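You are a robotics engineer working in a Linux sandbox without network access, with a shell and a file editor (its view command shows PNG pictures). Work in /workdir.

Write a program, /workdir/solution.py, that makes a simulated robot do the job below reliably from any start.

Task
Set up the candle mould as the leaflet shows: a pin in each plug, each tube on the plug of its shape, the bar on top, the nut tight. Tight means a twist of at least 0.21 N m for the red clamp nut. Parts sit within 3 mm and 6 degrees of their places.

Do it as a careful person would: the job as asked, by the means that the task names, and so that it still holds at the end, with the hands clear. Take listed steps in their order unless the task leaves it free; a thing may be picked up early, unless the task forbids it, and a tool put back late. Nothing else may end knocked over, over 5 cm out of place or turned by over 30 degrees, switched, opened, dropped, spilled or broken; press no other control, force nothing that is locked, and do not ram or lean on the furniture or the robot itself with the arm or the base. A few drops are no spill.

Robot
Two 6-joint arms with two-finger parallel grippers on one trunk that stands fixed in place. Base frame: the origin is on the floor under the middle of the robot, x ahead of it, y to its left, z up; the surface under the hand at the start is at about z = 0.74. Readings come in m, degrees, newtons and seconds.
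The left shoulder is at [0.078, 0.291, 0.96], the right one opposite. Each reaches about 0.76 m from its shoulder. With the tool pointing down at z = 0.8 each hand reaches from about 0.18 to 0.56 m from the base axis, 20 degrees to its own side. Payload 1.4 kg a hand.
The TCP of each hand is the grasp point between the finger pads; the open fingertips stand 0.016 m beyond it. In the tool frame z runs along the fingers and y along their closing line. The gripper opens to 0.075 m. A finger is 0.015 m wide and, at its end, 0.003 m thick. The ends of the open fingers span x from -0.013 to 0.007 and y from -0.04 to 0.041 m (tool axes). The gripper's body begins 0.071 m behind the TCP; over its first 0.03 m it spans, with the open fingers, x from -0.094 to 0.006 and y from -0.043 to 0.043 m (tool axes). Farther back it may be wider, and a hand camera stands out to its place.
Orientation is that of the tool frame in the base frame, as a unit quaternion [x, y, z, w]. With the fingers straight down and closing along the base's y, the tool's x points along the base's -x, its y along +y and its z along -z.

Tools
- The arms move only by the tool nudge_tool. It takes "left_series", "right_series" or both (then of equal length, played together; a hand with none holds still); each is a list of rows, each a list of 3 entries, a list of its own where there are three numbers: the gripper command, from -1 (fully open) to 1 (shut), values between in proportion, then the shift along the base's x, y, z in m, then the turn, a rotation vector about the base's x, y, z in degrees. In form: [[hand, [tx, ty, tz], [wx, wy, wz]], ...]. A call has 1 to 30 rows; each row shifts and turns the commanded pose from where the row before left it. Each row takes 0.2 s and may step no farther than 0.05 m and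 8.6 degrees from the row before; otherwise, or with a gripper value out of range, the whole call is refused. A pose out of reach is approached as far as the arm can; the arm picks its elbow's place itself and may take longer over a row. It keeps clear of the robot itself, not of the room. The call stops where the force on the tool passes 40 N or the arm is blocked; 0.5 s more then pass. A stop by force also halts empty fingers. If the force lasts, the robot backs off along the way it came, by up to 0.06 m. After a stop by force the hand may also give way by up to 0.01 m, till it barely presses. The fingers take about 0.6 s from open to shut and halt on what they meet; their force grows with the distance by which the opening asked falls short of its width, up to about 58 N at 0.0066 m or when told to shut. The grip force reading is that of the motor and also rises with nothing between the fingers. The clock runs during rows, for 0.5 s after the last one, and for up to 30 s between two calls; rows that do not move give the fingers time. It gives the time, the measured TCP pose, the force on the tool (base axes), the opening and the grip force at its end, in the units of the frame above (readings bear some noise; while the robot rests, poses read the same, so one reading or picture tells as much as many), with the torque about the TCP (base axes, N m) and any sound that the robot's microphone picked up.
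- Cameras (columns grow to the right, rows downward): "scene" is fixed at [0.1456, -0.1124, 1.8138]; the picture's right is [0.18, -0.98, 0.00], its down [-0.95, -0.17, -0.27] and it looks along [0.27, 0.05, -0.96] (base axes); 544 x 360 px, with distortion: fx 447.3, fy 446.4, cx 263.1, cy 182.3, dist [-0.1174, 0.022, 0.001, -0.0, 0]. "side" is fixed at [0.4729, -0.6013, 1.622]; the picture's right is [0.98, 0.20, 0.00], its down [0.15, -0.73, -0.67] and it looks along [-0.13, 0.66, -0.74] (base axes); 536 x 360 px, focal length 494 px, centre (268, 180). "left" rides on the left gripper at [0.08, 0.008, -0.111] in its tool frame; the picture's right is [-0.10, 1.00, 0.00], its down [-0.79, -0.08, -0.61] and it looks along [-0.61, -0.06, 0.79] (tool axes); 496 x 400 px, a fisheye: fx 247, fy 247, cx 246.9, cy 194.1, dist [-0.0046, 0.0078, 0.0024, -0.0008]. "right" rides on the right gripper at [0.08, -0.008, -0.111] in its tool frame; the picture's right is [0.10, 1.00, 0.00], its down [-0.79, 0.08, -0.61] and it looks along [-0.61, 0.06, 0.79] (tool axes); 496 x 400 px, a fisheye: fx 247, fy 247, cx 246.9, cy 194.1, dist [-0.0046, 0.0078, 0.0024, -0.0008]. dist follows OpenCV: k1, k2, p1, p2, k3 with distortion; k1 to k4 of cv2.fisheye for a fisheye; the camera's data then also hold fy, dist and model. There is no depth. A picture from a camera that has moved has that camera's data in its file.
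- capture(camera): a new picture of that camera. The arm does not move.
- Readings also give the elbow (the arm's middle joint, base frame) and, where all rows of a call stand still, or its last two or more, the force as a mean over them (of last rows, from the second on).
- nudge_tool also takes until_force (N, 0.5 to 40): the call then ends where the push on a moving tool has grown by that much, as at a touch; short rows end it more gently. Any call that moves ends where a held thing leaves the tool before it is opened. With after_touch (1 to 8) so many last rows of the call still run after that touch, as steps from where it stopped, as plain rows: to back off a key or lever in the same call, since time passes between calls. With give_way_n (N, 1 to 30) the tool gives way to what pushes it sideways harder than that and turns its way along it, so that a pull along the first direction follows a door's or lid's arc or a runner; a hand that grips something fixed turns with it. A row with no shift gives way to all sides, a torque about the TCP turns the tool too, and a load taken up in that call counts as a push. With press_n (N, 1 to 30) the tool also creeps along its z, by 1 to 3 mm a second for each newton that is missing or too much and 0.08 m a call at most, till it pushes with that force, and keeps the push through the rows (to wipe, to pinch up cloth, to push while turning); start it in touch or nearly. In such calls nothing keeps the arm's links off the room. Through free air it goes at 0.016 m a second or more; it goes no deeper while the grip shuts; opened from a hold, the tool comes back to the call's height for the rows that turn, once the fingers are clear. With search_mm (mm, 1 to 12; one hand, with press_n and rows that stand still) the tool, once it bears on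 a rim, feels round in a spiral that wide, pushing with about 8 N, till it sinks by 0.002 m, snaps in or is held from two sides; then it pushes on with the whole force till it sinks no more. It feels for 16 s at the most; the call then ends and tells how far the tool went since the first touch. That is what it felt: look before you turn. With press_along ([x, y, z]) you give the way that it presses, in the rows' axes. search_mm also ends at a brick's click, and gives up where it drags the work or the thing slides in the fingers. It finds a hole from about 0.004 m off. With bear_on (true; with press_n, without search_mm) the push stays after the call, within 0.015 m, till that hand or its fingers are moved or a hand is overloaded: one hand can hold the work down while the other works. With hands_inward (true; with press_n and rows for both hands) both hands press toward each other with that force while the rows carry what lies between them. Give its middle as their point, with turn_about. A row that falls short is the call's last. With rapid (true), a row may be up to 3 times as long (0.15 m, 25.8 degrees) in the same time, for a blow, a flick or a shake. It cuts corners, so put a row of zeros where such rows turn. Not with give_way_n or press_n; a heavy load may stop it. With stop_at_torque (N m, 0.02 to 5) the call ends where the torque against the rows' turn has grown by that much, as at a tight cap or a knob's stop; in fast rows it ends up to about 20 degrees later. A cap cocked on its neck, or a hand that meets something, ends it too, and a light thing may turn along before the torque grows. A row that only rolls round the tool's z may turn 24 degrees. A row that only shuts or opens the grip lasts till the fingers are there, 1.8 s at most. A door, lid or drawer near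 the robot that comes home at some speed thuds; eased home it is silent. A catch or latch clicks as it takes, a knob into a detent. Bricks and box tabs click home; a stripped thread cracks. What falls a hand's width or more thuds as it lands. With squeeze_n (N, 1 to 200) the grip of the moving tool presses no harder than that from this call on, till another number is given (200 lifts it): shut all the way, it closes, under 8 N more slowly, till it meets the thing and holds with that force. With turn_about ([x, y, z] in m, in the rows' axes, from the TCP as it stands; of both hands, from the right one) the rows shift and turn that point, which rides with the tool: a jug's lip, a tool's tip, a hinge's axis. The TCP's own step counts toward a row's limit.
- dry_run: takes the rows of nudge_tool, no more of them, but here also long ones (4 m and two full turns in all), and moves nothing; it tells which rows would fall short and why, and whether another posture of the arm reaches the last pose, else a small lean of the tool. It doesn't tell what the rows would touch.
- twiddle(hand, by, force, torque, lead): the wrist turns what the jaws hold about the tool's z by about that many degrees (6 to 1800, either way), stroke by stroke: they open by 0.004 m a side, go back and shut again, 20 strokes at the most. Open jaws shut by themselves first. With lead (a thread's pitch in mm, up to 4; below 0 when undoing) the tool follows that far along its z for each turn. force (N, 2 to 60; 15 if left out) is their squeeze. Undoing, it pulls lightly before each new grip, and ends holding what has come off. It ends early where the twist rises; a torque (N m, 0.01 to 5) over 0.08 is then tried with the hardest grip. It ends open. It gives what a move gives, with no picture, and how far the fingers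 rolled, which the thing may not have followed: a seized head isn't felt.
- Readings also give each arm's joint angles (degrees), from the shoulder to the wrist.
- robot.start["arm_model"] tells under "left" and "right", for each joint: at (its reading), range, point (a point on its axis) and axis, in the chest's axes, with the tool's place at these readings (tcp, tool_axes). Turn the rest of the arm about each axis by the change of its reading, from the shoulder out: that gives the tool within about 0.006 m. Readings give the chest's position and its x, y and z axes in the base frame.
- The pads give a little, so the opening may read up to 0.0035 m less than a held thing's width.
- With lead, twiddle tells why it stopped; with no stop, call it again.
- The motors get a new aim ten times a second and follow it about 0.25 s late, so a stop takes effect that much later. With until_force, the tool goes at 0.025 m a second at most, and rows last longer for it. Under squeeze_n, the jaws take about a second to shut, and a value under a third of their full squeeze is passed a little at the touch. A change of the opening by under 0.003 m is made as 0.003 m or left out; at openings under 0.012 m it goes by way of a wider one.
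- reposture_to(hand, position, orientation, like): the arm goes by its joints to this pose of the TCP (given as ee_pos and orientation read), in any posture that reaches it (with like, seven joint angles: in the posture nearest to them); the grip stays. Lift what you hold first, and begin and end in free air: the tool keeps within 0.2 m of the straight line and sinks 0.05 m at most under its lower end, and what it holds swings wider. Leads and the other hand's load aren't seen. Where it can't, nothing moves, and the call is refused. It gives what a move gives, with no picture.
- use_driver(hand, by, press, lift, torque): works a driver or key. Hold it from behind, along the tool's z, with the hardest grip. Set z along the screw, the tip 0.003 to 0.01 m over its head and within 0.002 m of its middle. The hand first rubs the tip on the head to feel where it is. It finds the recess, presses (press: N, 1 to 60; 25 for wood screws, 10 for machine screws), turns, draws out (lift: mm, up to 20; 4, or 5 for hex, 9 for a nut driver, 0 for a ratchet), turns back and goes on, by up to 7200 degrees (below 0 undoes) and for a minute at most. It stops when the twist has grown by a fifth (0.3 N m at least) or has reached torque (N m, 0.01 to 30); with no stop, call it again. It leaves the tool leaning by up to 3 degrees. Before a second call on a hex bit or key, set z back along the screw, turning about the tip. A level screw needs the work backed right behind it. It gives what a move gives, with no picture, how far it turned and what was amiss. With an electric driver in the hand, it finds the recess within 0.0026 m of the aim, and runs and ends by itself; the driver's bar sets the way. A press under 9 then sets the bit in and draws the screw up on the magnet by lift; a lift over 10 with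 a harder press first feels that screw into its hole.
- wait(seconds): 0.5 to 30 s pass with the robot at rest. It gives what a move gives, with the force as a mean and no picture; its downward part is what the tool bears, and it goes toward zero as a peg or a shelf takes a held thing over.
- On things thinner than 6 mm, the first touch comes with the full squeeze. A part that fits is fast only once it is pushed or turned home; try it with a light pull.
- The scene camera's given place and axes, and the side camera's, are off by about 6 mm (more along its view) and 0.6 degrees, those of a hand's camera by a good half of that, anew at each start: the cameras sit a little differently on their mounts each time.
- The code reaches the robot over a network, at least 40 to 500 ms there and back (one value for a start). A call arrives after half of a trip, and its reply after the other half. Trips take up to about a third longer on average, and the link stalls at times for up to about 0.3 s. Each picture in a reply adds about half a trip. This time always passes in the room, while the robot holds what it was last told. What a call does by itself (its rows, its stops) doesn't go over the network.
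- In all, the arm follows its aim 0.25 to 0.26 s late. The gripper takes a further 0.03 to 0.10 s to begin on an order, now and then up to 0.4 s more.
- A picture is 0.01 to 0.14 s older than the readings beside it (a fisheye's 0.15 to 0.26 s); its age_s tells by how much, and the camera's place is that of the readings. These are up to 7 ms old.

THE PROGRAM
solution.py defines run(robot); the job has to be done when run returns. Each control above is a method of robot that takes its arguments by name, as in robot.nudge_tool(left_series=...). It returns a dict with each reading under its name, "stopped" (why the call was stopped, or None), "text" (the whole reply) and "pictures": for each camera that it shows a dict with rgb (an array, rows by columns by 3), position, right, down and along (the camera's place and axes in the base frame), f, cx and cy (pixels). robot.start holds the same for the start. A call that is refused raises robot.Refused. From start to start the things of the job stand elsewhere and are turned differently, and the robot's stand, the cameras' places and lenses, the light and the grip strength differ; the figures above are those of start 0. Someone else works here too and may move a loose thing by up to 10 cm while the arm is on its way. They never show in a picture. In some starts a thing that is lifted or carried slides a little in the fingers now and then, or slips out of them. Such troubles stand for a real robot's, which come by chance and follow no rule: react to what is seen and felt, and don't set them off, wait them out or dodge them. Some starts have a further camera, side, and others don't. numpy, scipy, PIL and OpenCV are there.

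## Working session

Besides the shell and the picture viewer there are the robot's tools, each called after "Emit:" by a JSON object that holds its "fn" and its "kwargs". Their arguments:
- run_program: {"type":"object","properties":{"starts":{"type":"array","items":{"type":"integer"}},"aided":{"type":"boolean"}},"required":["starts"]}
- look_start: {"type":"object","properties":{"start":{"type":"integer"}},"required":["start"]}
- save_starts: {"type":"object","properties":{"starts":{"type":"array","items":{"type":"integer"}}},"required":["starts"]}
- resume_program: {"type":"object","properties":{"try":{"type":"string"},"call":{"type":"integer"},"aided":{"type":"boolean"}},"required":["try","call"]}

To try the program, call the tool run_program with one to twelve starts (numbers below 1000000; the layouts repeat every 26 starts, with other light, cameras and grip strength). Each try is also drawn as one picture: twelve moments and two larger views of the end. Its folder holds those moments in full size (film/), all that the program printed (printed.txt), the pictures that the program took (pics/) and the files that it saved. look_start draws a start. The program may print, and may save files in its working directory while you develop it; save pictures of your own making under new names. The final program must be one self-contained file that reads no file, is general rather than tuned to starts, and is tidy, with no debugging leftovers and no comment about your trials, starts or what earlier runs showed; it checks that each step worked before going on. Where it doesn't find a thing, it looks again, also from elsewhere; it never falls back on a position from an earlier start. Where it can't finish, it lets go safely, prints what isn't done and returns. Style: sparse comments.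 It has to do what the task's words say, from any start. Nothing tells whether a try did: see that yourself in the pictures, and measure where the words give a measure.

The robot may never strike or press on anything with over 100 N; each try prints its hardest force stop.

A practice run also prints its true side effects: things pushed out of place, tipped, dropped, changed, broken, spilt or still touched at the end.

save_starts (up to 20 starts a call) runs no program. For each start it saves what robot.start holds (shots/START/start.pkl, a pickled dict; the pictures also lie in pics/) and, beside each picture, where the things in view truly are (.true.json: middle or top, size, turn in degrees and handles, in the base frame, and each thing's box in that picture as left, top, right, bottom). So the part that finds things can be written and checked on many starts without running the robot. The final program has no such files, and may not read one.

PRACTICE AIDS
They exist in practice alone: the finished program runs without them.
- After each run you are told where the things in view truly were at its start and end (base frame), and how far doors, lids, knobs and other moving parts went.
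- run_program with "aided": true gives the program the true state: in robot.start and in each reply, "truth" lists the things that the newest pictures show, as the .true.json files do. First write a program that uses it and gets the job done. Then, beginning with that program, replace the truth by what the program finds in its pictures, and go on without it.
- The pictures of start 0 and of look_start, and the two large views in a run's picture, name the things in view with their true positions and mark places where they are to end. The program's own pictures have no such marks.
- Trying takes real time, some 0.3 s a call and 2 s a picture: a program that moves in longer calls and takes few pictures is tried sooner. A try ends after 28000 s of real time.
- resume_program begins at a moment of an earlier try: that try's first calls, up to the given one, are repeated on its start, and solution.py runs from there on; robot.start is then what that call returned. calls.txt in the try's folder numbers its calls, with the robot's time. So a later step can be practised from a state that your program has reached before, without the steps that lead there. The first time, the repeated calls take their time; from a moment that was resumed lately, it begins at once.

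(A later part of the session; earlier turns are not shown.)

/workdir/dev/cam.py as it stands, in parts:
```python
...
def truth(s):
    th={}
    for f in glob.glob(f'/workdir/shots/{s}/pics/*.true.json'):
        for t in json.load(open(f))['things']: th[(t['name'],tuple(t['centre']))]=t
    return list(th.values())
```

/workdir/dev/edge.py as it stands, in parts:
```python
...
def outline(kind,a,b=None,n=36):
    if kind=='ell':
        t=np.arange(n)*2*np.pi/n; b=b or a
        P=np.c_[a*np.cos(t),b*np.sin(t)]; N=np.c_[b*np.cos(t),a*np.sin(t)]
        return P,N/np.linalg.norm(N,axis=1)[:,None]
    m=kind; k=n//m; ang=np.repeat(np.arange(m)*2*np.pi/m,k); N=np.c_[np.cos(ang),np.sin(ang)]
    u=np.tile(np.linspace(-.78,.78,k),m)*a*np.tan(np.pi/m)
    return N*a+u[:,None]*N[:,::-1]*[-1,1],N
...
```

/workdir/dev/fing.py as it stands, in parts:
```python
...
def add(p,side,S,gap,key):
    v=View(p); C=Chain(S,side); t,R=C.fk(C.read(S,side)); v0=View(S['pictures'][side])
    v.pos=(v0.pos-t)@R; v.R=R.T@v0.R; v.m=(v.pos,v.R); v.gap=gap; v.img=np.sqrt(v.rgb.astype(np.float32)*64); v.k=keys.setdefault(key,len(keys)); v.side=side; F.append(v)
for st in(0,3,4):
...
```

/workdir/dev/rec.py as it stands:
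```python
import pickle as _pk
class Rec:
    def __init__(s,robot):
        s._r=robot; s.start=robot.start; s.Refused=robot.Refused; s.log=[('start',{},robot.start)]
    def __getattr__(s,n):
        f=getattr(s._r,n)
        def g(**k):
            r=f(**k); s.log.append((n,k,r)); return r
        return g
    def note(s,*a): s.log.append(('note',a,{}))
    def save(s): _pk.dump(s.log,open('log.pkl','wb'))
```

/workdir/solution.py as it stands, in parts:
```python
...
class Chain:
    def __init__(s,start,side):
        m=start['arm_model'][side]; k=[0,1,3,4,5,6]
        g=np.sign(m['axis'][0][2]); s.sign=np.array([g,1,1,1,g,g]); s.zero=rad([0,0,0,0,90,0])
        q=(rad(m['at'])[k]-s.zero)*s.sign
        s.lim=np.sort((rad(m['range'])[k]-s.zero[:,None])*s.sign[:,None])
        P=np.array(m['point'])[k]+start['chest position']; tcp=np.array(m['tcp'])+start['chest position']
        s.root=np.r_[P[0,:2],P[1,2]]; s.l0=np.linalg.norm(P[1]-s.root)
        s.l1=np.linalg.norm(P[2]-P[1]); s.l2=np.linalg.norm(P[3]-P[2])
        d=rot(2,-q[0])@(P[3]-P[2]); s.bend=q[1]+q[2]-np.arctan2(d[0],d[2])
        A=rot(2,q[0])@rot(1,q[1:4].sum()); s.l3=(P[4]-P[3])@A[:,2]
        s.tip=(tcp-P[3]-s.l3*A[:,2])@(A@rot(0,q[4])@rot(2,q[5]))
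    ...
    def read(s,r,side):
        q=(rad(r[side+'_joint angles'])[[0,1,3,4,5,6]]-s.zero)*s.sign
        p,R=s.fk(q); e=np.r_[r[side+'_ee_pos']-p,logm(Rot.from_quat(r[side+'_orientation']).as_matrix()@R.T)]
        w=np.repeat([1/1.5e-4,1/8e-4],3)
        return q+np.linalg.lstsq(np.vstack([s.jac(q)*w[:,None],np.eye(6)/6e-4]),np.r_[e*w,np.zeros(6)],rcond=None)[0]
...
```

View /tmp/a.png

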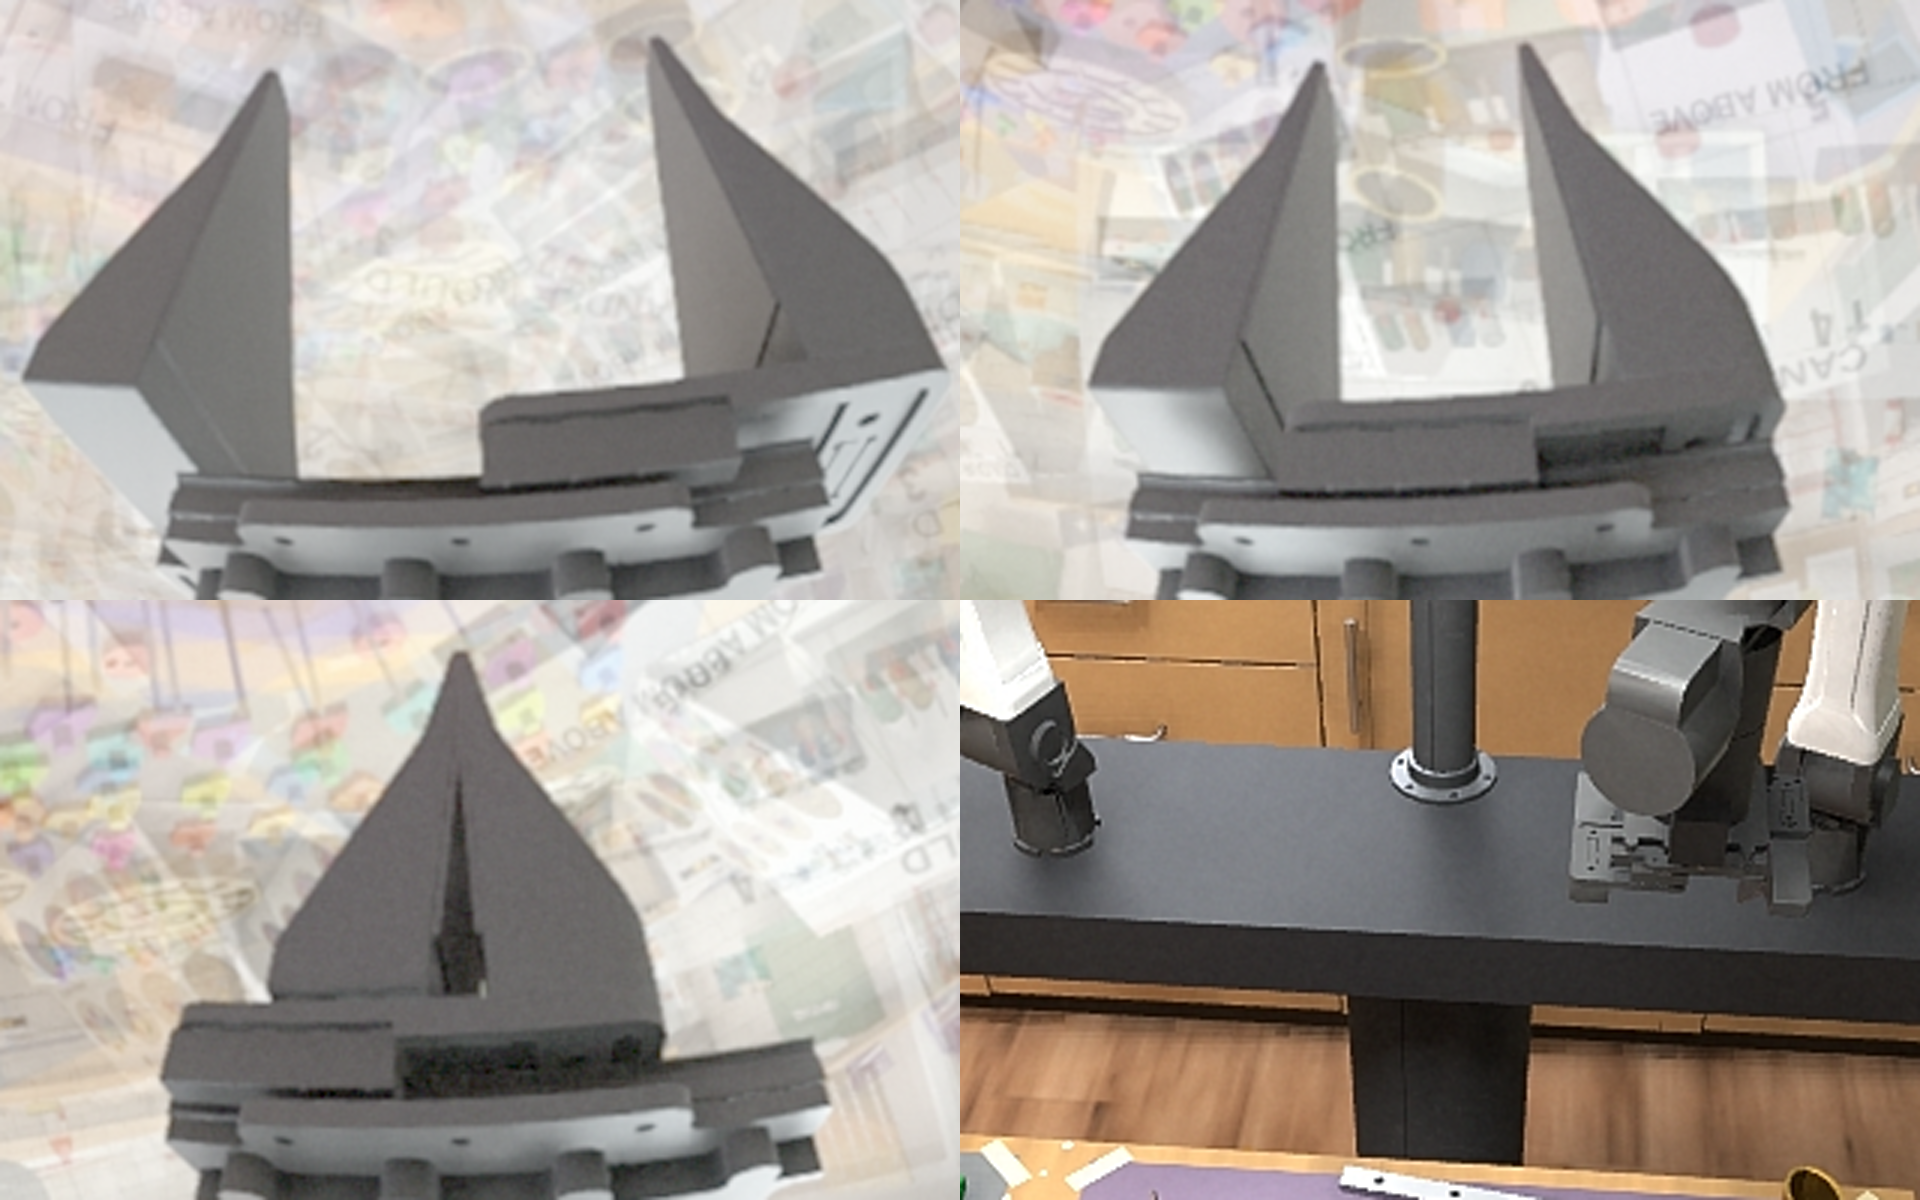

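```bash
cd /workdir/dev; sed -i 's/v\.k=keys/v.id=keys/; s/v\.k,/v.id,/g; s/6\*v\.k/6*v.id/' fing.py; cat >> fing.py <<'E'
print('nominal mount sd',np.std([v.m[0] for v in F if v.side=='left'],0)*1e3,set((round(v.f[0]),v.w,v.h,v.fish) for v in F))
E
python3 fing.py
```

```text
left [  80.334    7.858 -111.415] [-28.452 -31.359  91.79 ]
right [  80.335   -7.916 -111.265] [-30.57  -27.714  81.103]
12 [3.471 0.366]
10 [1.719 0.561]
8 [1.003 0.616]
6 [0.714 0.628]
4 [0.485 0.627]
3 [0.398 0.594]
2 [0.345 0.566]
2 [0.33  0.581]
2 [0.324 0.589]
outer x [5.609 5.558 5.193 5.836 5.939 5.711 6.343] y [ 1.617  3.749  5.728  7.164 13.365 18.664 22.069]
inner x [ -4.62  -13.837 -26.302 -44.839] y [0.089 0.066 0.528 1.956] tip [ 3.411 15.918]
[[ 2.785  1.449  1.037 -0.299  0.151 -0.032]
 [-1.355 -3.744  1.66  -0.045  0.057 -0.213]
 [-1.845  0.301 -1.373 -0.47  -0.246 -0.097]
 [-0.912  1.268 -4.34   0.059 -0.31   0.148]
 [ 3.049 -4.292 -2.93  -0.151  0.074 -0.098]
 [ 2.227 -1.357 -5.131  0.101 -0.278 -0.118]]
sd [2.974 2.281 2.604 0.157 0.149 0.125] mean [ 0.024  0.066 -1.095 -0.118 -0.013  0.013]
nominal mount sd [0.215 0.141 0.251] {(247, 496, 400, True)}
```

```bash
cd /workdir/dev
cat > p1.py <<'E'
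"""Sets up the candle mould: pins, tubes, bar, nut.

The scene camera gives a map of the kit. Each hand calibrates its arm and camera on the
mould base, then fits known part outlines in its own pictures to pick and place the parts.
Poses are 4x4 matrices in the base frame; lengths are in metres, angles in radians.
"""
import cv2
import numpy as np
from scipy.optimize import least_squares
from scipy.spatial.transform import Rotation

TABLE = 0.74
UP = np.array([0.0, 0.0, 1.0])
rad = np.radians
norm = np.linalg.norm


class Trouble(Exception):
    """A step did not work out."""


# ---------------------------------------------------------------- geometry

def rot(axis, angle):
    angle = np.asarray(angle, float)
    R = np.zeros(angle.shape + (3, 3))
    i, j = (axis + 1) % 3, (axis + 2) % 3
    R[..., axis, axis] = 1
    R[..., i, i] = R[..., j, j] = np.cos(angle)
    R[..., j, i] = np.sin(angle)
    R[..., i, j] = -np.sin(angle)
    return R


def expm(w):
    w = np.array(w, float)
    return Rotation.from_rotvec(w.reshape(-1, 3)).as_matrix().reshape(w.shape + (3,))


def logm(R):
    return Rotation.from_matrix(R.reshape(-1, 3, 3)).as_rotvec().reshape(R.shape[:-1])


def pose(p=(0, 0, 0), R=np.eye(3)):
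    p = np.asarray(p, float)
    T = np.zeros(np.broadcast_shapes(p.shape[:-1], R.shape[:-2]) + (4, 4))
    T[..., :3, :3], T[..., :3, 3], T[..., 3, 3] = R, p, 1
    return T


def inv(T):
    R = T[..., :3, :3].swapaxes(-1, -2)
    return pose(-(R @ T[..., :3, 3:])[..., 0], R)


def apply(T, P):
    P = np.asarray(P, float)
    if P.ndim == 1:
        return T[..., :3, :3] @ P + T[..., :3, 3]
    return P @ T[..., :3, :3].swapaxes(-1, -2) + T[..., None, :3, 3]


def shifted(T, d):
    return pose(d) @ T


def nudged(T, d):
    """T shifted by d[:3] and turned about its own origin by d[3:], in world axes."""
    return pose(T[..., :3, 3] + d[..., :3], expm(d[..., 3:]) @ T[..., :3, :3])


def offset(A, B):
    turn = logm(A[..., :3, :3] @ B[..., :3, :3].swapaxes(-1, -2))
    return np.concatenate([A[..., :3, 3] - B[..., :3, 3], turn], -1)


def flat(x, y, yaw=0.0, z=TABLE):
    return pose(np.stack(np.broadcast_arrays(x, y, z), -1), rot(2, yaw))


def yaw_of(T):
    return np.arctan2(T[..., 1, 0], T[..., 0, 0])


def lean_of(T):
    return np.arccos(np.clip(T[..., 2, 2], -1, 1))


def unit(v):
    return v / (norm(v, axis=-1, keepdims=True) + 1e-12)


def ramp(x, low, high):
    return np.clip((x - low) / (high - low), 0, 1)


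def spread(mm, degrees, axes=np.eye(3)):
    """Pose covariance from standard deviations along the given axes."""
    sigma = np.r_[np.ones(3) * mm * 1e-3, rad(np.ones(3) * degrees)]
    A = np.kron(np.eye(2), axes)
    return A @ np.diag(sigma ** 2) @ A.T


def turned_about(point, R):
    return pose(point) @ pose(R=R) @ pose(-np.asarray(point))


def tool_axes(azimuth, tilt):
    """Fingers down, leaning by tilt toward azimuth, with the closing line level."""
    return rot(2, azimuth) @ rot(1, np.pi - np.asarray(tilt))


# ---------------------------------------------------------------- cameras

def sample(image, uv):
    uv = np.asarray(uv, np.float32)
    grid = uv.reshape(len(uv), -1, 2)
    values = cv2.remap(image, grid, None, cv2.INTER_LINEAR, borderMode=cv2.BORDER_REPLICATE)
    return values.reshape(uv.shape[:-1] + image.shape[2:])


class View:
    """One picture with its lens, its pose and a map of what blocks its sight."""

    def __init__(self, picture):
        self.image = np.asarray(picture['rgb'], np.float32)
        axes = np.array([picture['right'], picture['down'], picture['along']], float).T
        self.T = pose(picture['position'], Rotation.from_matrix(axes).as_matrix())
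        self.focal = np.array([picture['f'], picture.get('fy', picture['f'])], float)
        self.centre = np.array([picture['cx'], picture['cy']], float)
        self.fisheye = picture.get('model') == 'fisheye'
        self.dist = np.array(picture.get('dist', np.zeros(5)), float)
        self.size = np.array(self.image.shape[1::-1])
        self.blocked = np.zeros(self.image.shape[:2], np.float32)

    @property
    def eye(self):
        return self.T[:3, 3]

    def project(self, P):
        X, k = (P - self.eye) @ self.T[:3, :3], self.dist
        if self.fisheye:
            r = np.hypot(X[..., 0], X[..., 1]) + 1e-12
            t = np.arctan2(r, X[..., 2])
            u = np.minimum(t * t, 2.5)
            xy = X[..., :2] * (t * (1 + u * (k[0] + u * (k[1] + u * (k[2] + u * k[3])))) / r)[..., None]
        else:
            x, y = np.moveaxis(X[..., :2] / np.maximum(X[..., 2:], 1e-3), -1, 0)
            u = np.minimum(x * x + y * y, 1.5)
            g = 1 + u * (k[0] + u * (k[1] + u * k[4]))
            xy = np.stack([x * g + 2 * k[2] * x * y + k[3] * (u + 2 * x * x),
                           y * g + 2 * k[3] * x * y + k[2] * (u + 2 * y * y)], -1)
        return xy * self.focal + self.centre

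    def hull(self, P, margin=2):
        mask = np.zeros(self.image.shape[:2], np.uint8)
        corners = cv2.convexHull(np.clip(self.project(P), -3000, 3000).round().astype(np.int32))
        cv2.fillConvexPoly(mask, corners, 1)
        cv2.polylines(mask, [corners], True, 1, 2 * margin)
        return mask > 0

    def shows(self, uv):
        inside = ((uv > 2) & (uv < self.size - 3)).all(-1)
        if self.fisheye:
            inside &= norm(uv - self.centre, axis=-1) < 1.1 * self.focal[0]
        return inside & (sample(self.blocked, uv) < 0.5)

    def plan(self, z, middle, half, step):
        """The picture laid onto the level plane at z: colours, validity and the grid."""
        ticks = np.arange(-half, half, step)
        grid = np.stack(np.broadcast_arrays(middle[0] + ticks[:, None], middle[1] + ticks, z), -1)
        uv = self.project(grid)
        pixels = step * self.focal[0] / norm(np.r_[middle[:2], z] - self.eye)
        image = cv2.GaussianBlur(self.image, (0, 0), max(0.3, 0.35 * pixels))
        return sample(image, uv), self.shows(uv), grid
E
cat > p2.py <<'E'


# ---------------------------------------------------------------- what the parts look like

RED = np.array([1.0, -0.6, -0.4])
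BRIGHT = np.full(3, 1 / 3)
GREY_ON_MAT = np.array([-1.0, 2.0, -1.0])
ANY = np.zeros(3)


def brightness(c):
    return np.log(c.mean(-1) + 8)


def excess(c, more, less):
    return (c[..., more] - c[..., less]) / (c[..., more] + c[..., less] + 12)


def redness(c):
    return ramp(excess(c, 0, 1), 0.12, 0.22) * ramp(np.abs(excess(c, 1, 2) - 0.02), 0.24, 0.15)


def blueness(c):
    return ramp(excess(c, 2, 0), 0.12, 0.28)


def greenness(c):
    return ramp(np.minimum(excess(c, 1, 0), excess(c, 1, 2) + 0.06), 0.03, 0.13)


def amberness(c):
    return ramp(excess(c, 1, 2), 0.08, 0.25) * ramp(excess(c, 0, 1), -0.02, 0.04)


def greyness(c):
    return ramp(np.ptp(c, axis=-1) / (c.mean(-1) + 20), 0.36, 0.2)


def brownness(c):
    return (ramp(excess(c, 0, 1), 0.03, 0.08) * ramp(excess(c, 1, 2), -0.01, 0.04)
            * ramp(excess(c, 0, 1), 0.3, 0.22))


class Outline:
    """A convex outline: its corners, and points on its sides with their outward normals."""

    def __init__(self, corners, spacing=0.004):
        self.corners = np.array(corners, float)
        points, normals = [], []
        for a, b in zip(self.corners, np.roll(self.corners, -1, 0)):
            n = max(1, int(round(norm(b - a) / spacing)) - 1)
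            points += [a + (b - a) * (k + 1) / (n + 1) for k in range(n)]
            normals += [unit((b - a)[::-1] * [1, -1])] * n
        self.points, self.normals = np.array(points), np.array(normals)


def ellipse(a, b=None, n=32):
    t = np.arange(n) * 2 * np.pi / n
    return Outline(np.c_[a * np.cos(t), (b or a) * np.sin(t)] / np.cos(np.pi / n), 1)


def polygon(n, apothem):
    t = (np.arange(n) + 0.5) * 2 * np.pi / n
    return Outline(np.c_[np.cos(t), np.sin(t)] * apothem / np.cos(np.pi / n))


def rectangle(a, b, spacing=0.006):
    return Outline([(a, b), (-a, b), (-a, -b), (a, -b)], spacing)


def edges(points, along, outward, colour, contrast=20.0, weight=1.0):
    """Rows of point, tangent, outward direction, colour step, usual contrast and weight."""
    rows = np.zeros((len(points), 14))
    rows[:, :3], rows[:, 3:6], rows[:, 6:9] = points, along, outward
    rows[:, 9:12], rows[:, 12], rows[:, 13] = colour, contrast, weight
    return rows


def loop(outline, z, colour, at=(0, 0), **kind):
    N = np.c_[outline.normals, np.zeros(len(outline.normals))]
    return edges(np.c_[outline.points + at, np.full(len(N), z)], np.cross(UP, N), N, colour, **kind)


def facing(outline, eye, at=(0, 0)):
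    return ((eye[:2] - outline.points - at) * outline.normals).sum(1)


def flanks(outline, low, high, eye, colour, **kind):
    """The silhouette of a prism's walls, without the end that faces the eye."""
    rows = []
    near = facing(outline, eye) > 0.03 * norm(eye)
    for z, sign in ((low, -1), (high, 1)):
        if sign * (eye[2] - z) < 0:
            rows.append(loop(outline, z, colour, **kind)[near])
            rows[-1][:, 6:9] = sign * UP
    if near.any():
        across = unit(np.array([-eye[1], eye[0]]))
        sight = outline.corners - eye[:2]
        bearing = sight @ across / norm(sight, axis=1)
        z = np.linspace(low, high, int((high - low) / 0.005) + 3)[1:-1]
        for k, sign in ((bearing.argmax(), 1), (bearing.argmin(), -1)):
            points = np.c_[np.tile(outline.corners[k], (len(z), 1)), z]
            rows.append(edges(points, UP, np.r_[sign * across, 0], colour, **kind))
    return rows


def end_toward(eye, height):
    return [z for z, sign in ((0, -1), (height, 1)) if sign * (eye[2] - z) > 0.1 * norm(eye)]


class Part:
    """A rigid thing whose frame lies in the middle of its foot, z up.

    Its solids are rows of middle (3), half size (3) and the radius of the upright edges.
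    """
    turns = 1
    grips = ()

    def __init__(self, name, half, height, radius=0.0):
        self.name, self.half, self.height = name, np.array(half), height
        self.solids = np.array([[0, 0, height / 2, *half, height / 2, radius]])
        self.T = self.cov = None
        self.placed = False

    @property
    def middle(self):
        return apply(self.T, UP * self.height / 2)

    def shell(self):
        """Points round each solid, for its shadow in a picture."""
        t = np.arange(16) * np.pi / 8 + 0.01
        ring = np.c_[np.cos(t), np.sin(t)]
        for s in self.solids:
            xy = s[:2] + np.sign(ring) * (s[3:5] - s[6]) + ring * s[6]
            yield np.vstack([np.c_[xy, np.full(16, s[2] + k * s[5])] for k in (-1, 1)])


class Base(Part):
    PLATE, PLUG_TOP, POST_TOP = 0.016, 0.032, 0.112
    SEATS = (0.1, 0.044, -0.044, -0.1)
    PLUGS = (ellipse(0.019), polygon(4, 0.0171), ellipse(0.0142, 0.0225), polygon(6, 0.0175))
    RIM, HOLE = rectangle(0.1343, 0.0398, 0.008), ellipse(0.0035, n=10)

    def __init__(self):
        super().__init__('base', (0.135, 0.04), self.PLATE)
        plugs = [[x, 0, 0.024, 0.02, 0.021, 0.008, 0.012] for x in self.SEATS]
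        self.solids = np.vstack([self.solids, plugs, [0, 0, 0.056, 0.004, 0.004, 0.056, 0.004]])
        self.covered = [False] * 4
        self.level = self.PLUG_TOP

    def edges(self, eye):
        near = facing(self.RIM, eye)
        rows = [loop(self.RIM, self.PLATE, GREY_ON_MAT, contrast=14, weight=0.4)[near < 0],
                loop(self.RIM, self.PLATE, BRIGHT, contrast=14, weight=0.4)[near > 0.02],
                loop(self.RIM, 0, -BRIGHT, contrast=14, weight=0.3)[near > 0.06]]
        for x, plug, covered in zip(self.SEATS, self.PLUGS, self.covered):
            if not covered:
                slope = facing(plug, eye, (x, 0)) / (eye[2] - 0.03)
                side = loop(plug, np.nan, RED, (x, 0), contrast=25)
                side[:, 2] = np.where(slope > 0, self.PLATE, np.where(slope > -0.85, 0.0303, 0.0323))
                side[:, :3] -= 0.00165 * side[:, 6:9] * (slope <= -0.85)[:, None]
                rows += [side, loop(self.HOLE, self.PLUG_TOP, (-0.7, -0.2, -0.1), (x, 0), weight=0.6)]
        return np.vstack(rows)

    def likeness(self, plan):
        inner = np.vstack([plug.points[::3] - 0.005 * plug.normals[::3] + (x, 0)
                           for x, plug in zip(self.SEATS, self.PLUGS)])
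        between = [(x, y) for x in (-0.072, 0, 0.072) for y in (-0.03, 0.03)]
        return plan.mean(redness, inner) * (1 - plan.mean(redness, between))


class Tube(Part):
    WALL = 0.003

    def __init__(self, name, shape, half, radius, turns, tint):
        super().__init__(name + ' tube', half, 0.07, radius)
        self.outer, self.inner, self.turns, self.tint = shape(0), shape(self.WALL), turns, tint
        self.level = self.height

    def edges(self, eye):
        rows = flanks(self.outer, 0, self.height, eye, ANY, contrast=16, weight=0.7)
        for z in end_toward(eye, self.height):
            near = facing(self.outer, eye) > 0
            rows += [loop(self.inner, z, -BRIGHT), loop(self.outer, z, BRIGHT)[near],
                     loop(self.outer, z, ANY, weight=0.7)[~near]]
        return np.vstack(rows)

    def likeness(self, plan):
        P, N = self.outer.points[::2], self.outer.normals[::2]
        rim = P - N * self.WALL / 2
        ridge = (0.75 * plan.step(brightness, rim, P - 0.007 * N, 0.3)
                 + 0.25 * plan.step(brightness, rim, P + 0.004 * N, 0.15))
        return ridge * (0.2 + 0.8 * plan.mean(self.tint, np.vstack([rim, rim, P - 0.005 * N])))


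class Bar(Part):
    turns = 2
    FACE = rectangle(0.128, 0.009)
    HOLES = [(x, ellipse(0.0035 if x else 0.0047, n=10)) for x in Base.SEATS + (0,)]

    def __init__(self):
        super().__init__('bar', (0.128, 0.009), 0.01)
        self.level = self.height

    def edges(self, eye):
        z = self.height if eye[2] > 0 else 0
        return np.vstack([loop(self.FACE, z, BRIGHT, weight=0.7)]
                         + [loop(hole, z, -BRIGHT, (x, 0)) for x, hole in self.HOLES])

    def likeness(self, plan):
        xs = np.array([-0.12, -0.085, -0.06, -0.022, 0.022, 0.06, 0.085, 0.12])
        face = np.array([(x, y) for x in xs for y in (-0.005, 0.005)])
        holes = np.array([(x, 0) for x, _ in self.HOLES])
        return (plan.step(brightness, face, face * (1, 2.8), 0.25) * plan.mean(greyness, face[::2])
                * (0.4 + 0.6 * plan.step(brightness, holes + (0.009, 0), holes, 0.2)))


class Nut(Part):
    turns = 0
    SIDE, BORE = ellipse(0.016, n=28), ellipse(0.004, n=10)

    def __init__(self):
        super().__init__('nut', (0.016, 0.016), 0.015, 0.016)
        self.level = self.height

    def edges(self, eye):
        rows = flanks(self.SIDE, 0, self.height, eye, RED, contrast=25)
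        for z in end_toward(eye, self.height):
            near = facing(self.SIDE, eye) > 0
            rows += [loop(self.SIDE, z, RED, contrast=25)[~near],
                     loop(self.SIDE, z, (0.8, 0.1, 0.1), weight=0.5)[near], loop(self.BORE, z, (-1, 0, 0))]
        return np.vstack(rows)

    def likeness(self, plan):
        N = self.SIDE.normals[::2]
        return (plan.mean(redness, 0.011 * N) * ramp(plan.mean(redness, 0.022 * N), 0.95, 0.45)
                * (0.2 + 0.8 * plan.step(brightness, 0.009 * N[::2], 0 * N[::2], 0.3)))


class Block(Part):
    turns = 2
    FACE = rectangle(0.075, 0.025)
    HOLES, HOLE_FLOOR = (-0.054, -0.018, 0.018, 0.054), 0.008

    def __init__(self):
        super().__init__('pin block', (0.075, 0.025), 0.026)
        self.level = self.height

    def edges(self, eye):
        near = facing(self.FACE, eye) > 0
        return np.vstack(flanks(self.FACE, 0, self.height, eye, -BRIGHT, weight=0.6)
                         + [loop(self.FACE, self.height, BRIGHT)[near],
                            loop(self.FACE, self.height, ANY, contrast=14)[~near]])

    def likeness(self, plan):
        P, N = self.FACE.points[::3], self.FACE.normals[::3]
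        inner, outer = P - 0.004 * N, P + 0.004 * N
        middle = inner * (0.8, 0.5)
        return (plan.differ(inner, outer, 28) * plan.mean(brownness, inner)
                * (1 - plan.differ(inner, middle, 45)))


class Leaflet(Part):
    """A sheet that leans back; its frame stands under the middle of its lower edge, y to the front."""
    LEAN, LENGTH = rad(27), 0.297

    def __init__(self):
        super().__init__('leaflet', (0.21, 0.003), self.LENGTH)

    def edges(self, eye):
        x, z = np.linspace(-0.2, 0.2, 30), np.linspace(0.01, 0.29, 15)
        rows = [edges(np.c_[x, 0 * x, 0 * x + h], (1, 0, 0), k * UP, BRIGHT, weight=w)
                for h, k, w in ((0, -1, 1), (self.LENGTH, 1, 0.5))]
        return np.vstack(rows + [edges(np.c_[0 * z + 0.21 * k, 0 * z, z], UP, (k, 0, 0), (0, 0.3, 0.7))
                                 for k in (-1, 1)])


def make_tubes():
    return [Tube('round', lambda d: ellipse(0.023 - d), (0.023, 0.023), 0.023, 0, greyness),
            Tube('square', lambda d: polygon(4, 0.021 - d), (0.021, 0.021), 0, 4, blueness),
            Tube('oval', lambda d: ellipse(0.018 - d, 0.0265 - d), (0.018, 0.0265), 0.018, 2, amberness),
            Tube('hexagonal', lambda d: polygon(6, 0.0215 - d), (0.0215, 0.0245), 0.019, 6, greenness)]


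# ---------------------------------------------------------------- finding parts in pictures

class Plan:
    """Scores a pattern of points at every place of a plan view, for one yaw at a time."""

    def __init__(self, view, z, middle, half, size):
        self.cell, self.pad = 0.0016, int(size / 0.0016) + 2
        self.colours, valid, grid = view.plan(z, middle, half + self.pad * self.cell, self.cell)
        self.valid, self.layers, self.turn = valid.astype(np.float32), {}, np.eye(2)
        self.grid = self.at(grid, (0, 0))

    def at(self, layer, point):
        i, j = self.pad + np.round(self.turn @ point / self.cell).astype(int)
        n = len(layer) - 2 * self.pad
        return layer[i:i + n, j:j + n]

    def layer(self, feature):
        if feature not in self.layers:
            self.layers[feature] = feature(self.colours).astype(np.float32)
        return self.layers[feature]

    def average(self, value, *points):
        total = count = 0
        for group in zip(*points):
            seen = self.at(self.valid, group[0]) * self.at(self.valid, group[-1])
            total, count = total + seen * value(*group), count + seen
        return total / np.maximum(count, 0.7 * len(points[0]))

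    def mean(self, feature, points):
        return self.average(lambda p: self.at(self.layer(feature), p), points)

    def step(self, feature, high, low, full):
        F = self.layer(feature)
        return self.average(lambda a, b: np.clip((self.at(F, a) - self.at(F, b)) / full, 0, 1), high, low)

    def differ(self, first, second, full):
        C, weights = self.colours, np.full((1, 3), 1 / (3 * full), np.float32)
        return self.average(lambda a, b: np.minimum(
            cv2.transform(cv2.absdiff(self.at(C, a), self.at(C, b)), weights), 1), first, second)


def detect(view, part, middle, half, allowed=None, count=4):
    """The likeliest upright poses of a part on the table, as (score, pose), best first."""
    size = norm(part.half)
    plan = Plan(view, TABLE + part.level, middle, half, size + 0.012)
    span = 2 * np.pi / part.turns if part.turns else 1e-3
    best = np.zeros(plan.grid.shape[:2], np.float32)
    yaws = best.copy()
    for yaw in np.arange(0, span, 0.005 / size):
        plan.turn = rot(2, yaw)[:2, :2]
        score = part.likeness(plan)
        yaws[score > best], best = yaw, np.maximum(best, score)
    if allowed is not None:
        best *= allowed(plan.grid)
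    best = cv2.GaussianBlur(best, (0, 0), 0.6) * 0.3 + best * 0.7
    found = []
    for _ in range(count):
        k = np.unravel_index(best.argmax(), best.shape)
        found.append((float(best[k]), flat(*plan.grid[k][:2], yaws[k])))
        best[norm(plan.grid - plan.grid[k], axis=-1) < 0.025] = 0
    return found


def edge_geometry(view, rows, T):
    P = apply(T, rows[:, :3])
    uv = view.project(P)
    along, outward = (view.project(P + 1e-4 * rows[:, k:k + 3] @ T[:3, :3].T) - uv for k in (3, 6))
    normal = unit(along[:, ::-1] * (1, -1))
    return P, uv, normal * np.sign((outward * normal).sum(1))[:, None]


def edge_strength(step, colour):
    """How strongly colour steps (..., rows, 3) agree with what each row expects."""
    return np.where(colour.any(-1), (step * colour).sum(-1), norm(step, axis=-1) / 1.7)


def match_edges(view, rows, uv, normal, reach):
    """The nearest strong edge along each normal: its distance in pixels and a weight."""
    s = np.arange(-reach - 1.5, reach + 1.51, 0.5)
    tangent = normal[:, ::-1] * (1, -1)
    line = uv + s[:, None, None] * normal
    colours = sum(sample(view.image, line + k * tangent) for k in (-1, 0, 1)) / 3
    e, s = edge_strength(colours[:-2] - colours[2:], rows[:, 9:12]), s[1:-1]
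    peaks = np.where((e[1:-1] >= e[:-2]) & (e[1:-1] >= e[2:]), e[1:-1], 0)
    peaks = np.sqrt(np.maximum(peaks, 0)) * np.exp(-0.5 * (s[1:-1, None] / reach) ** 2)
    k, i = peaks.argmax(0) + 1, np.arange(len(uv))
    a, b, c = e[k - 1, i], e[k, i], e[k + 1, i]
    distance = s[k] + 0.5 * np.clip(0.5 * (a - c) / np.minimum(a - 2 * b + c, -1e-6), -1, 1)
    return distance, ramp(b / rows[:, 12], 0.2, 1) * (peaks.max(0) > 0)


def visible_edges(view, part, T):
    rows = part.edges(apply(inv(T), view.eye))
    return rows[view.shows(view.project(apply(T, rows[:, :3])))]


class Fit:
    """A pose refined on a part's edges under a Gaussian prior, and how well it agrees."""

    def __init__(self, view, part, prior, cov, start=None, reaches=(4, 3, 2, 1.5, 1.5)):
        T, firmness = prior if start is None else start, np.linalg.inv(cov)
        self.T, self.cov, self.info, self.quality, self.support = T, cov, 0 * cov, 0.0, 0.0
        for reach in reaches:
            rows = visible_edges(view, part, T)
            if len(rows) < 8:
                return
            P, uv, normal = edge_geometry(view, rows, T)
            distance, strength = getattr(part, 'match', match_edges)(view, rows, uv, normal, reach)
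            moved = view.project(apply(nudged(T, 1e-6 * np.eye(6)), rows[:, :3]))
            J = ((moved - uv) * normal).sum(-1).T / 1e-6
            d, drift = np.zeros(6), offset(T, prior)
            for _ in range(4):
                agree = strength / (1 + ((distance - J @ d) / max(0.9, reach / 1.6)) ** 2) ** 2
                w = agree * rows[:, 13] / 0.6 ** 2
                info = J.T @ (J * w[:, None])
                d = np.linalg.solve(info + firmness, J.T @ (w * distance) - firmness @ drift)
            T = nudged(T, d)
        self.T, self.info, self.cov = T, info, np.linalg.inv(info + firmness)
        self.support = agree @ rows[:, 13]
        self.quality = self.support / rows[:, 13].sum()
        self.surprise = (drift + d) @ firmness @ (drift + d)


def search(view, part, prior, cov, tries=3000, keep=4):
    """Like Fit, but first scans the prior's whole spread for the part's outline."""
    rows = part.edges(apply(inv(prior), view.eye))
    rows = rows[::len(rows) // 120 + 1]
    _, uv, normal = edge_geometry(view, rows, prior)
    random, root = np.random.default_rng(0), np.linalg.cholesky(cov)
    sweep = view.project(apply(nudged(prior, root.T), rows[:, :3])) - uv
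    blur = np.clip(norm(sweep, axis=(0, 2)).mean() / 5, 1, 5)
    z, jitter = 1.3 * random.standard_normal((tries, 6)), 0.4
    z[0] = 0
    for width in np.geomspace(blur, 1, 4):
        image = cv2.GaussianBlur(view.image, (0, 0), 0.7 * width)
        uv = view.project(apply(nudged(prior, z @ root.T), rows[:, :3]))
        step = sample(image, uv - width * normal) - sample(image, uv + width * normal)
        agree = np.clip(edge_strength(step, rows[:, 9:12]) / (2.5 * rows[:, 12]), 0, 1)
        score = np.where(view.shows(uv), agree, 0.2) @ rows[:, 13] / rows[:, 13].sum()
        elite = z[np.argsort(0.002 * (z * z).sum(1) - score)[:tries // 40]]
        z = np.vstack([elite, np.repeat(elite, 15, 0) + jitter * random.standard_normal((15 * len(elite), 6))])
        jitter *= 0.5
    starts = [prior] + list(nudged(prior, elite[:3 * keep:3] @ root.T))
    return max((Fit(view, part, prior, cov, T) for T in starts), key=lambda fit: fit.support)
E
cat > lib.py <<'E'
import os,glob,json,pickle,time,sys
for _f in sorted(glob.glob('/workdir/dev/p[0-9].py')): exec(compile(open(_f).read(),_f,'exec'))
np.set_printoptions(precision=3,suppress=True,linewidth=200)
def load(path):
    p=json.load(open(path+'.json')); p['rgb']=cv2.imread(path+'.png')[...,::-1].copy(); return p
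def truth(s):
    th={}
    for f in glob.glob(f'/workdir/shots/{s}/pics/*.true.json'):
        for t in json.load(open(f))['things']: th[(t['name'],tuple(t['centre']))]=t
    return list(th.values())
def draw(v,uvs,scale=2,crop=None,text='',gamma=1):
    im=np.ascontiguousarray((255*(v.image[...,::-1].clip(0,255)/255)**gamma).astype(np.uint8))
    im=cv2.resize(im,None,fx=scale,fy=scale,interpolation=cv2.INTER_CUBIC)
    for uv,c in uvs:
        for u in np.reshape(uv,(-1,2)):
            if np.all(np.abs(u)<2000): cv2.circle(im,tuple(np.round(((u+.5)*scale-.5)*16).astype(int)),14,c,-1,cv2.LINE_AA,4)
    if crop is not None:
        x,y,w,h=[int(a*scale) for a in crop]; im=cv2.copyMakeBorder(im,h,h,w,w,cv2.BORDER_CONSTANT); x=int(np.clip(x,0,im.shape[1]-2*w)); y=int(np.clip(y,0,im.shape[0]-2*h)); im=im[y+h-h//2:y+2*h-h//2,x+w-w//2:x+2*w-w//2].copy()
    for k,t in enumerate(text.split('\n')): cv2.putText(im,t,(3,14+15*k),0,.45,(0,0,0),3); cv2.putText(im,t,(3,14+15*k),0,.45,(0,255,255),1)
    return im
def overlay(v,part,T): return v.project(apply(T,visible_edges(v,part,T)[:,:3]))
def sheet(ims,n,path='/tmp/a.png'):
    ims=list(ims)
    while len(ims)%n: ims.append(ims[0]*0)
    cv2.imwrite(path,np.vstack([np.hstack(ims[i:i+n]) for i in range(0,len(ims),n)]))
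E
cat > t1.py <<'E'
from lib import *
from multiprocessing import Pool
cv2.setNumThreads(1)
def one(s):
    v=View(load(f'../shots/{s}/pics/000_scene')); th=truth(s); out=[]; t0=time.time()
    for part,n in zip(make_tubes()+[Bar(),Nut(),Block(),Base()],['round','square','oval','hexagonal','wick bar','nut','wick pin','base']):
        c=[t['centre'] for t in th if n in t['name'] and 'block' not in t['name']]; c=np.mean(c,0) if c else None
        f=detect(v,part,(.52,.03),.42 if n not in('base',) else .22)
        d=[np.linalg.norm(T[:2,3]-c[:2]) for _,T in f] if c is not None else [0,1,1,1]
        good=[sc for (sc,_),e in zip(f,d) if e<.025]; bad=[sc for (sc,_),e in zip(f,d) if e>=.025]
        out.append('%s %.2f/%.2f%s'%(n[-3:],good[0] if good else 0,bad[0] if bad else 0,'!' if not good or good[0]<bad[0] else ' '))
    return f'{s:2d} '+' '.join(out)+' %.0fs'%(time.time()-t0)
with Pool(2) as p:
    for r in p.imap(one,range(26)): print(r)
E
python3 t1.py
```

```text
 0 und 0.75/0.64  are 0.26/0.28! val 0.75/0.30  nal 0.00/0.29! bar 0.92/0.66  nut 1.00/1.00  pin 0.00/0.76! ase 0.63/0.57  5s
 1 und 0.99/0.63  are 0.83/0.36  val 0.52/0.19  nal 0.82/0.27  bar 0.87/0.58  nut 0.77/1.00! pin 0.00/0.75! ase 0.65/0.43  5s
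 2 und 0.99/0.61  are 0.61/0.29  val 0.68/0.25  nal 0.37/0.29  bar 0.99/0.54  nut 1.00/1.00  pin 0.00/0.79! ase 1.00/0.64  5s
 3 und 0.99/0.61  are 0.83/0.36  val 0.46/0.19  nal 0.74/0.32  bar 1.00/0.60  nut 0.00/1.00! pin 0.00/0.74! ase 1.00/0.56  5s
 4 und 0.99/0.64  are 0.81/0.33  val 0.49/0.38  nal 0.84/0.37  bar 1.00/0.60  nut 1.00/1.00! pin 0.00/0.71! ase 1.00/0.56  5s
 5 und 0.98/0.60  are 0.64/0.31  val 0.40/0.30  nal 0.60/0.27  bar 1.00/0.60  nut 1.00/1.00  pin 0.00/0.77! ase 1.00/0.63  5s
 6 und 1.00/0.56  are 0.82/0.25  val 0.42/0.18  nal 0.81/0.32  bar 1.00/0.58  nut 0.00/1.00! pin 0.00/0.78! ase 1.00/0.56  5s
 7 und 0.99/0.68  are 0.87/0.26  val 0.88/0.30  nal 0.88/0.25  bar 0.69/0.66  nut 0.00/1.00! pin 0.00/0.73! ase 0.98/0.56  5s
 8 und 0.99/0.67  are 0.79/0.33  val 0.78/0.36  nal 0.94/0.37  bar 1.00/0.58  nut 1.00/1.00! pin 0.00/0.74! ase 1.00/0.55  5s
 9 und 0.99/0.51  are 0.78/0.28  val 0.74/0.29  nal 0.24/0.39! bar 1.00/0.59  nut 0.00/1.00! pin 0.00/0.77! ase 1.00/0.59  5s
10 und 0.99/0.63  are 0.69/0.38  val 0.65/0.27  nal 0.79/0.26  bar 1.00/0.57  nut 1.00/1.00  pin 0.00/0.70! ase 1.00/0.58  5s
11 und 0.99/0.72  are 0.00/0.21! val 0.57/0.29  nal 0.86/0.27  bar 0.72/0.64  nut 1.00/1.00  pin 0.00/0.73! ase 1.00/0.58  5s
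12 und 0.84/0.60  are 0.72/0.30  val 0.00/0.27! nal 0.42/0.34  bar 1.00/0.57  nut 0.00/1.00! pin 0.00/0.76! ase 1.00/0.62  5s
13 und 0.99/0.58  are 0.18/0.23! val 0.52/0.21  nal 0.85/0.26  bar 1.00/0.60  nut 1.00/1.00! pin 0.00/0.72! ase 1.00/0.55  5s
14 und 1.00/0.65  are 0.82/0.34  val 0.74/0.24  nal 0.80/0.34  bar 0.99/0.58  nut 1.00/1.00  pin 0.00/0.75! ase 1.00/0.56  5s
15 und 0.59/0.61! are 0.75/0.37  val 0.75/0.28  nal 0.00/0.29! bar 0.96/0.56  nut 0.00/1.00! pin 0.00/0.57! ase 1.00/0.62  5s
16 und 0.99/0.66  are 0.74/0.33  val 0.61/0.25  nal 0.84/0.30  bar 1.00/0.62  nut 1.00/1.00! pin 0.00/0.72! ase 1.00/0.56  5s
17 und 0.98/0.67  are 0.35/0.35  val 0.41/0.17  nal 0.70/0.27  bar 0.69/0.63  nut 0.00/1.00! pin 0.00/0.51! ase 1.00/0.53  5s
18 und 0.00/0.65! are 0.43/0.31  val 0.69/0.19  nal 0.82/0.31  bar 1.00/0.65  nut 1.00/1.00  pin 0.00/0.71! ase 1.00/0.58  5s
19 und 0.95/0.66  are 0.80/0.47  val 0.73/0.43  nal 0.85/0.40  bar 1.00/0.60  nut 1.00/1.00  pin 0.00/0.76! ase 1.00/0.56  5s
20 und 0.99/0.62  are 0.70/0.28  val 0.47/0.25  nal 0.79/0.37  bar 0.99/0.65  nut 0.00/1.00! pin 0.00/0.72! ase 1.00/0.57  5s
21 und 0.99/0.63  are 0.41/0.32  val 0.56/0.27  nal 0.85/0.37  bar 0.00/0.64! nut 0.77/1.00! pin 0.00/0.72! ase 0.54/0.51  5s
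22 und 0.97/0.65  are 0.82/0.30  val 0.61/0.23  nal 0.68/0.24  bar 1.00/0.60  nut 0.00/1.00! pin 0.00/0.72! ase 1.00/0.58  5s
23 und 0.99/0.61  are 0.00/0.16! val 0.65/0.24  nal 0.00/0.26! bar 1.00/0.69  nut 0.00/1.00! pin 0.00/0.79! ase 1.00/0.62  5s
24 und 0.92/0.54  are 0.00/0.32! val 0.79/0.26  nal 0.86/0.34  bar 1.00/0.58  nut 0.00/1.00! pin 0.00/0.76! ase 1.00/0.61  5s
25 und 0.97/0.56  are 0.52/0.27  val 0.64/0.19  nal 0.70/0.29  bar 0.88/0.72  nut 1.00/1.00  pin 0.00/0.73! ase 1.00/0.56  5s
```

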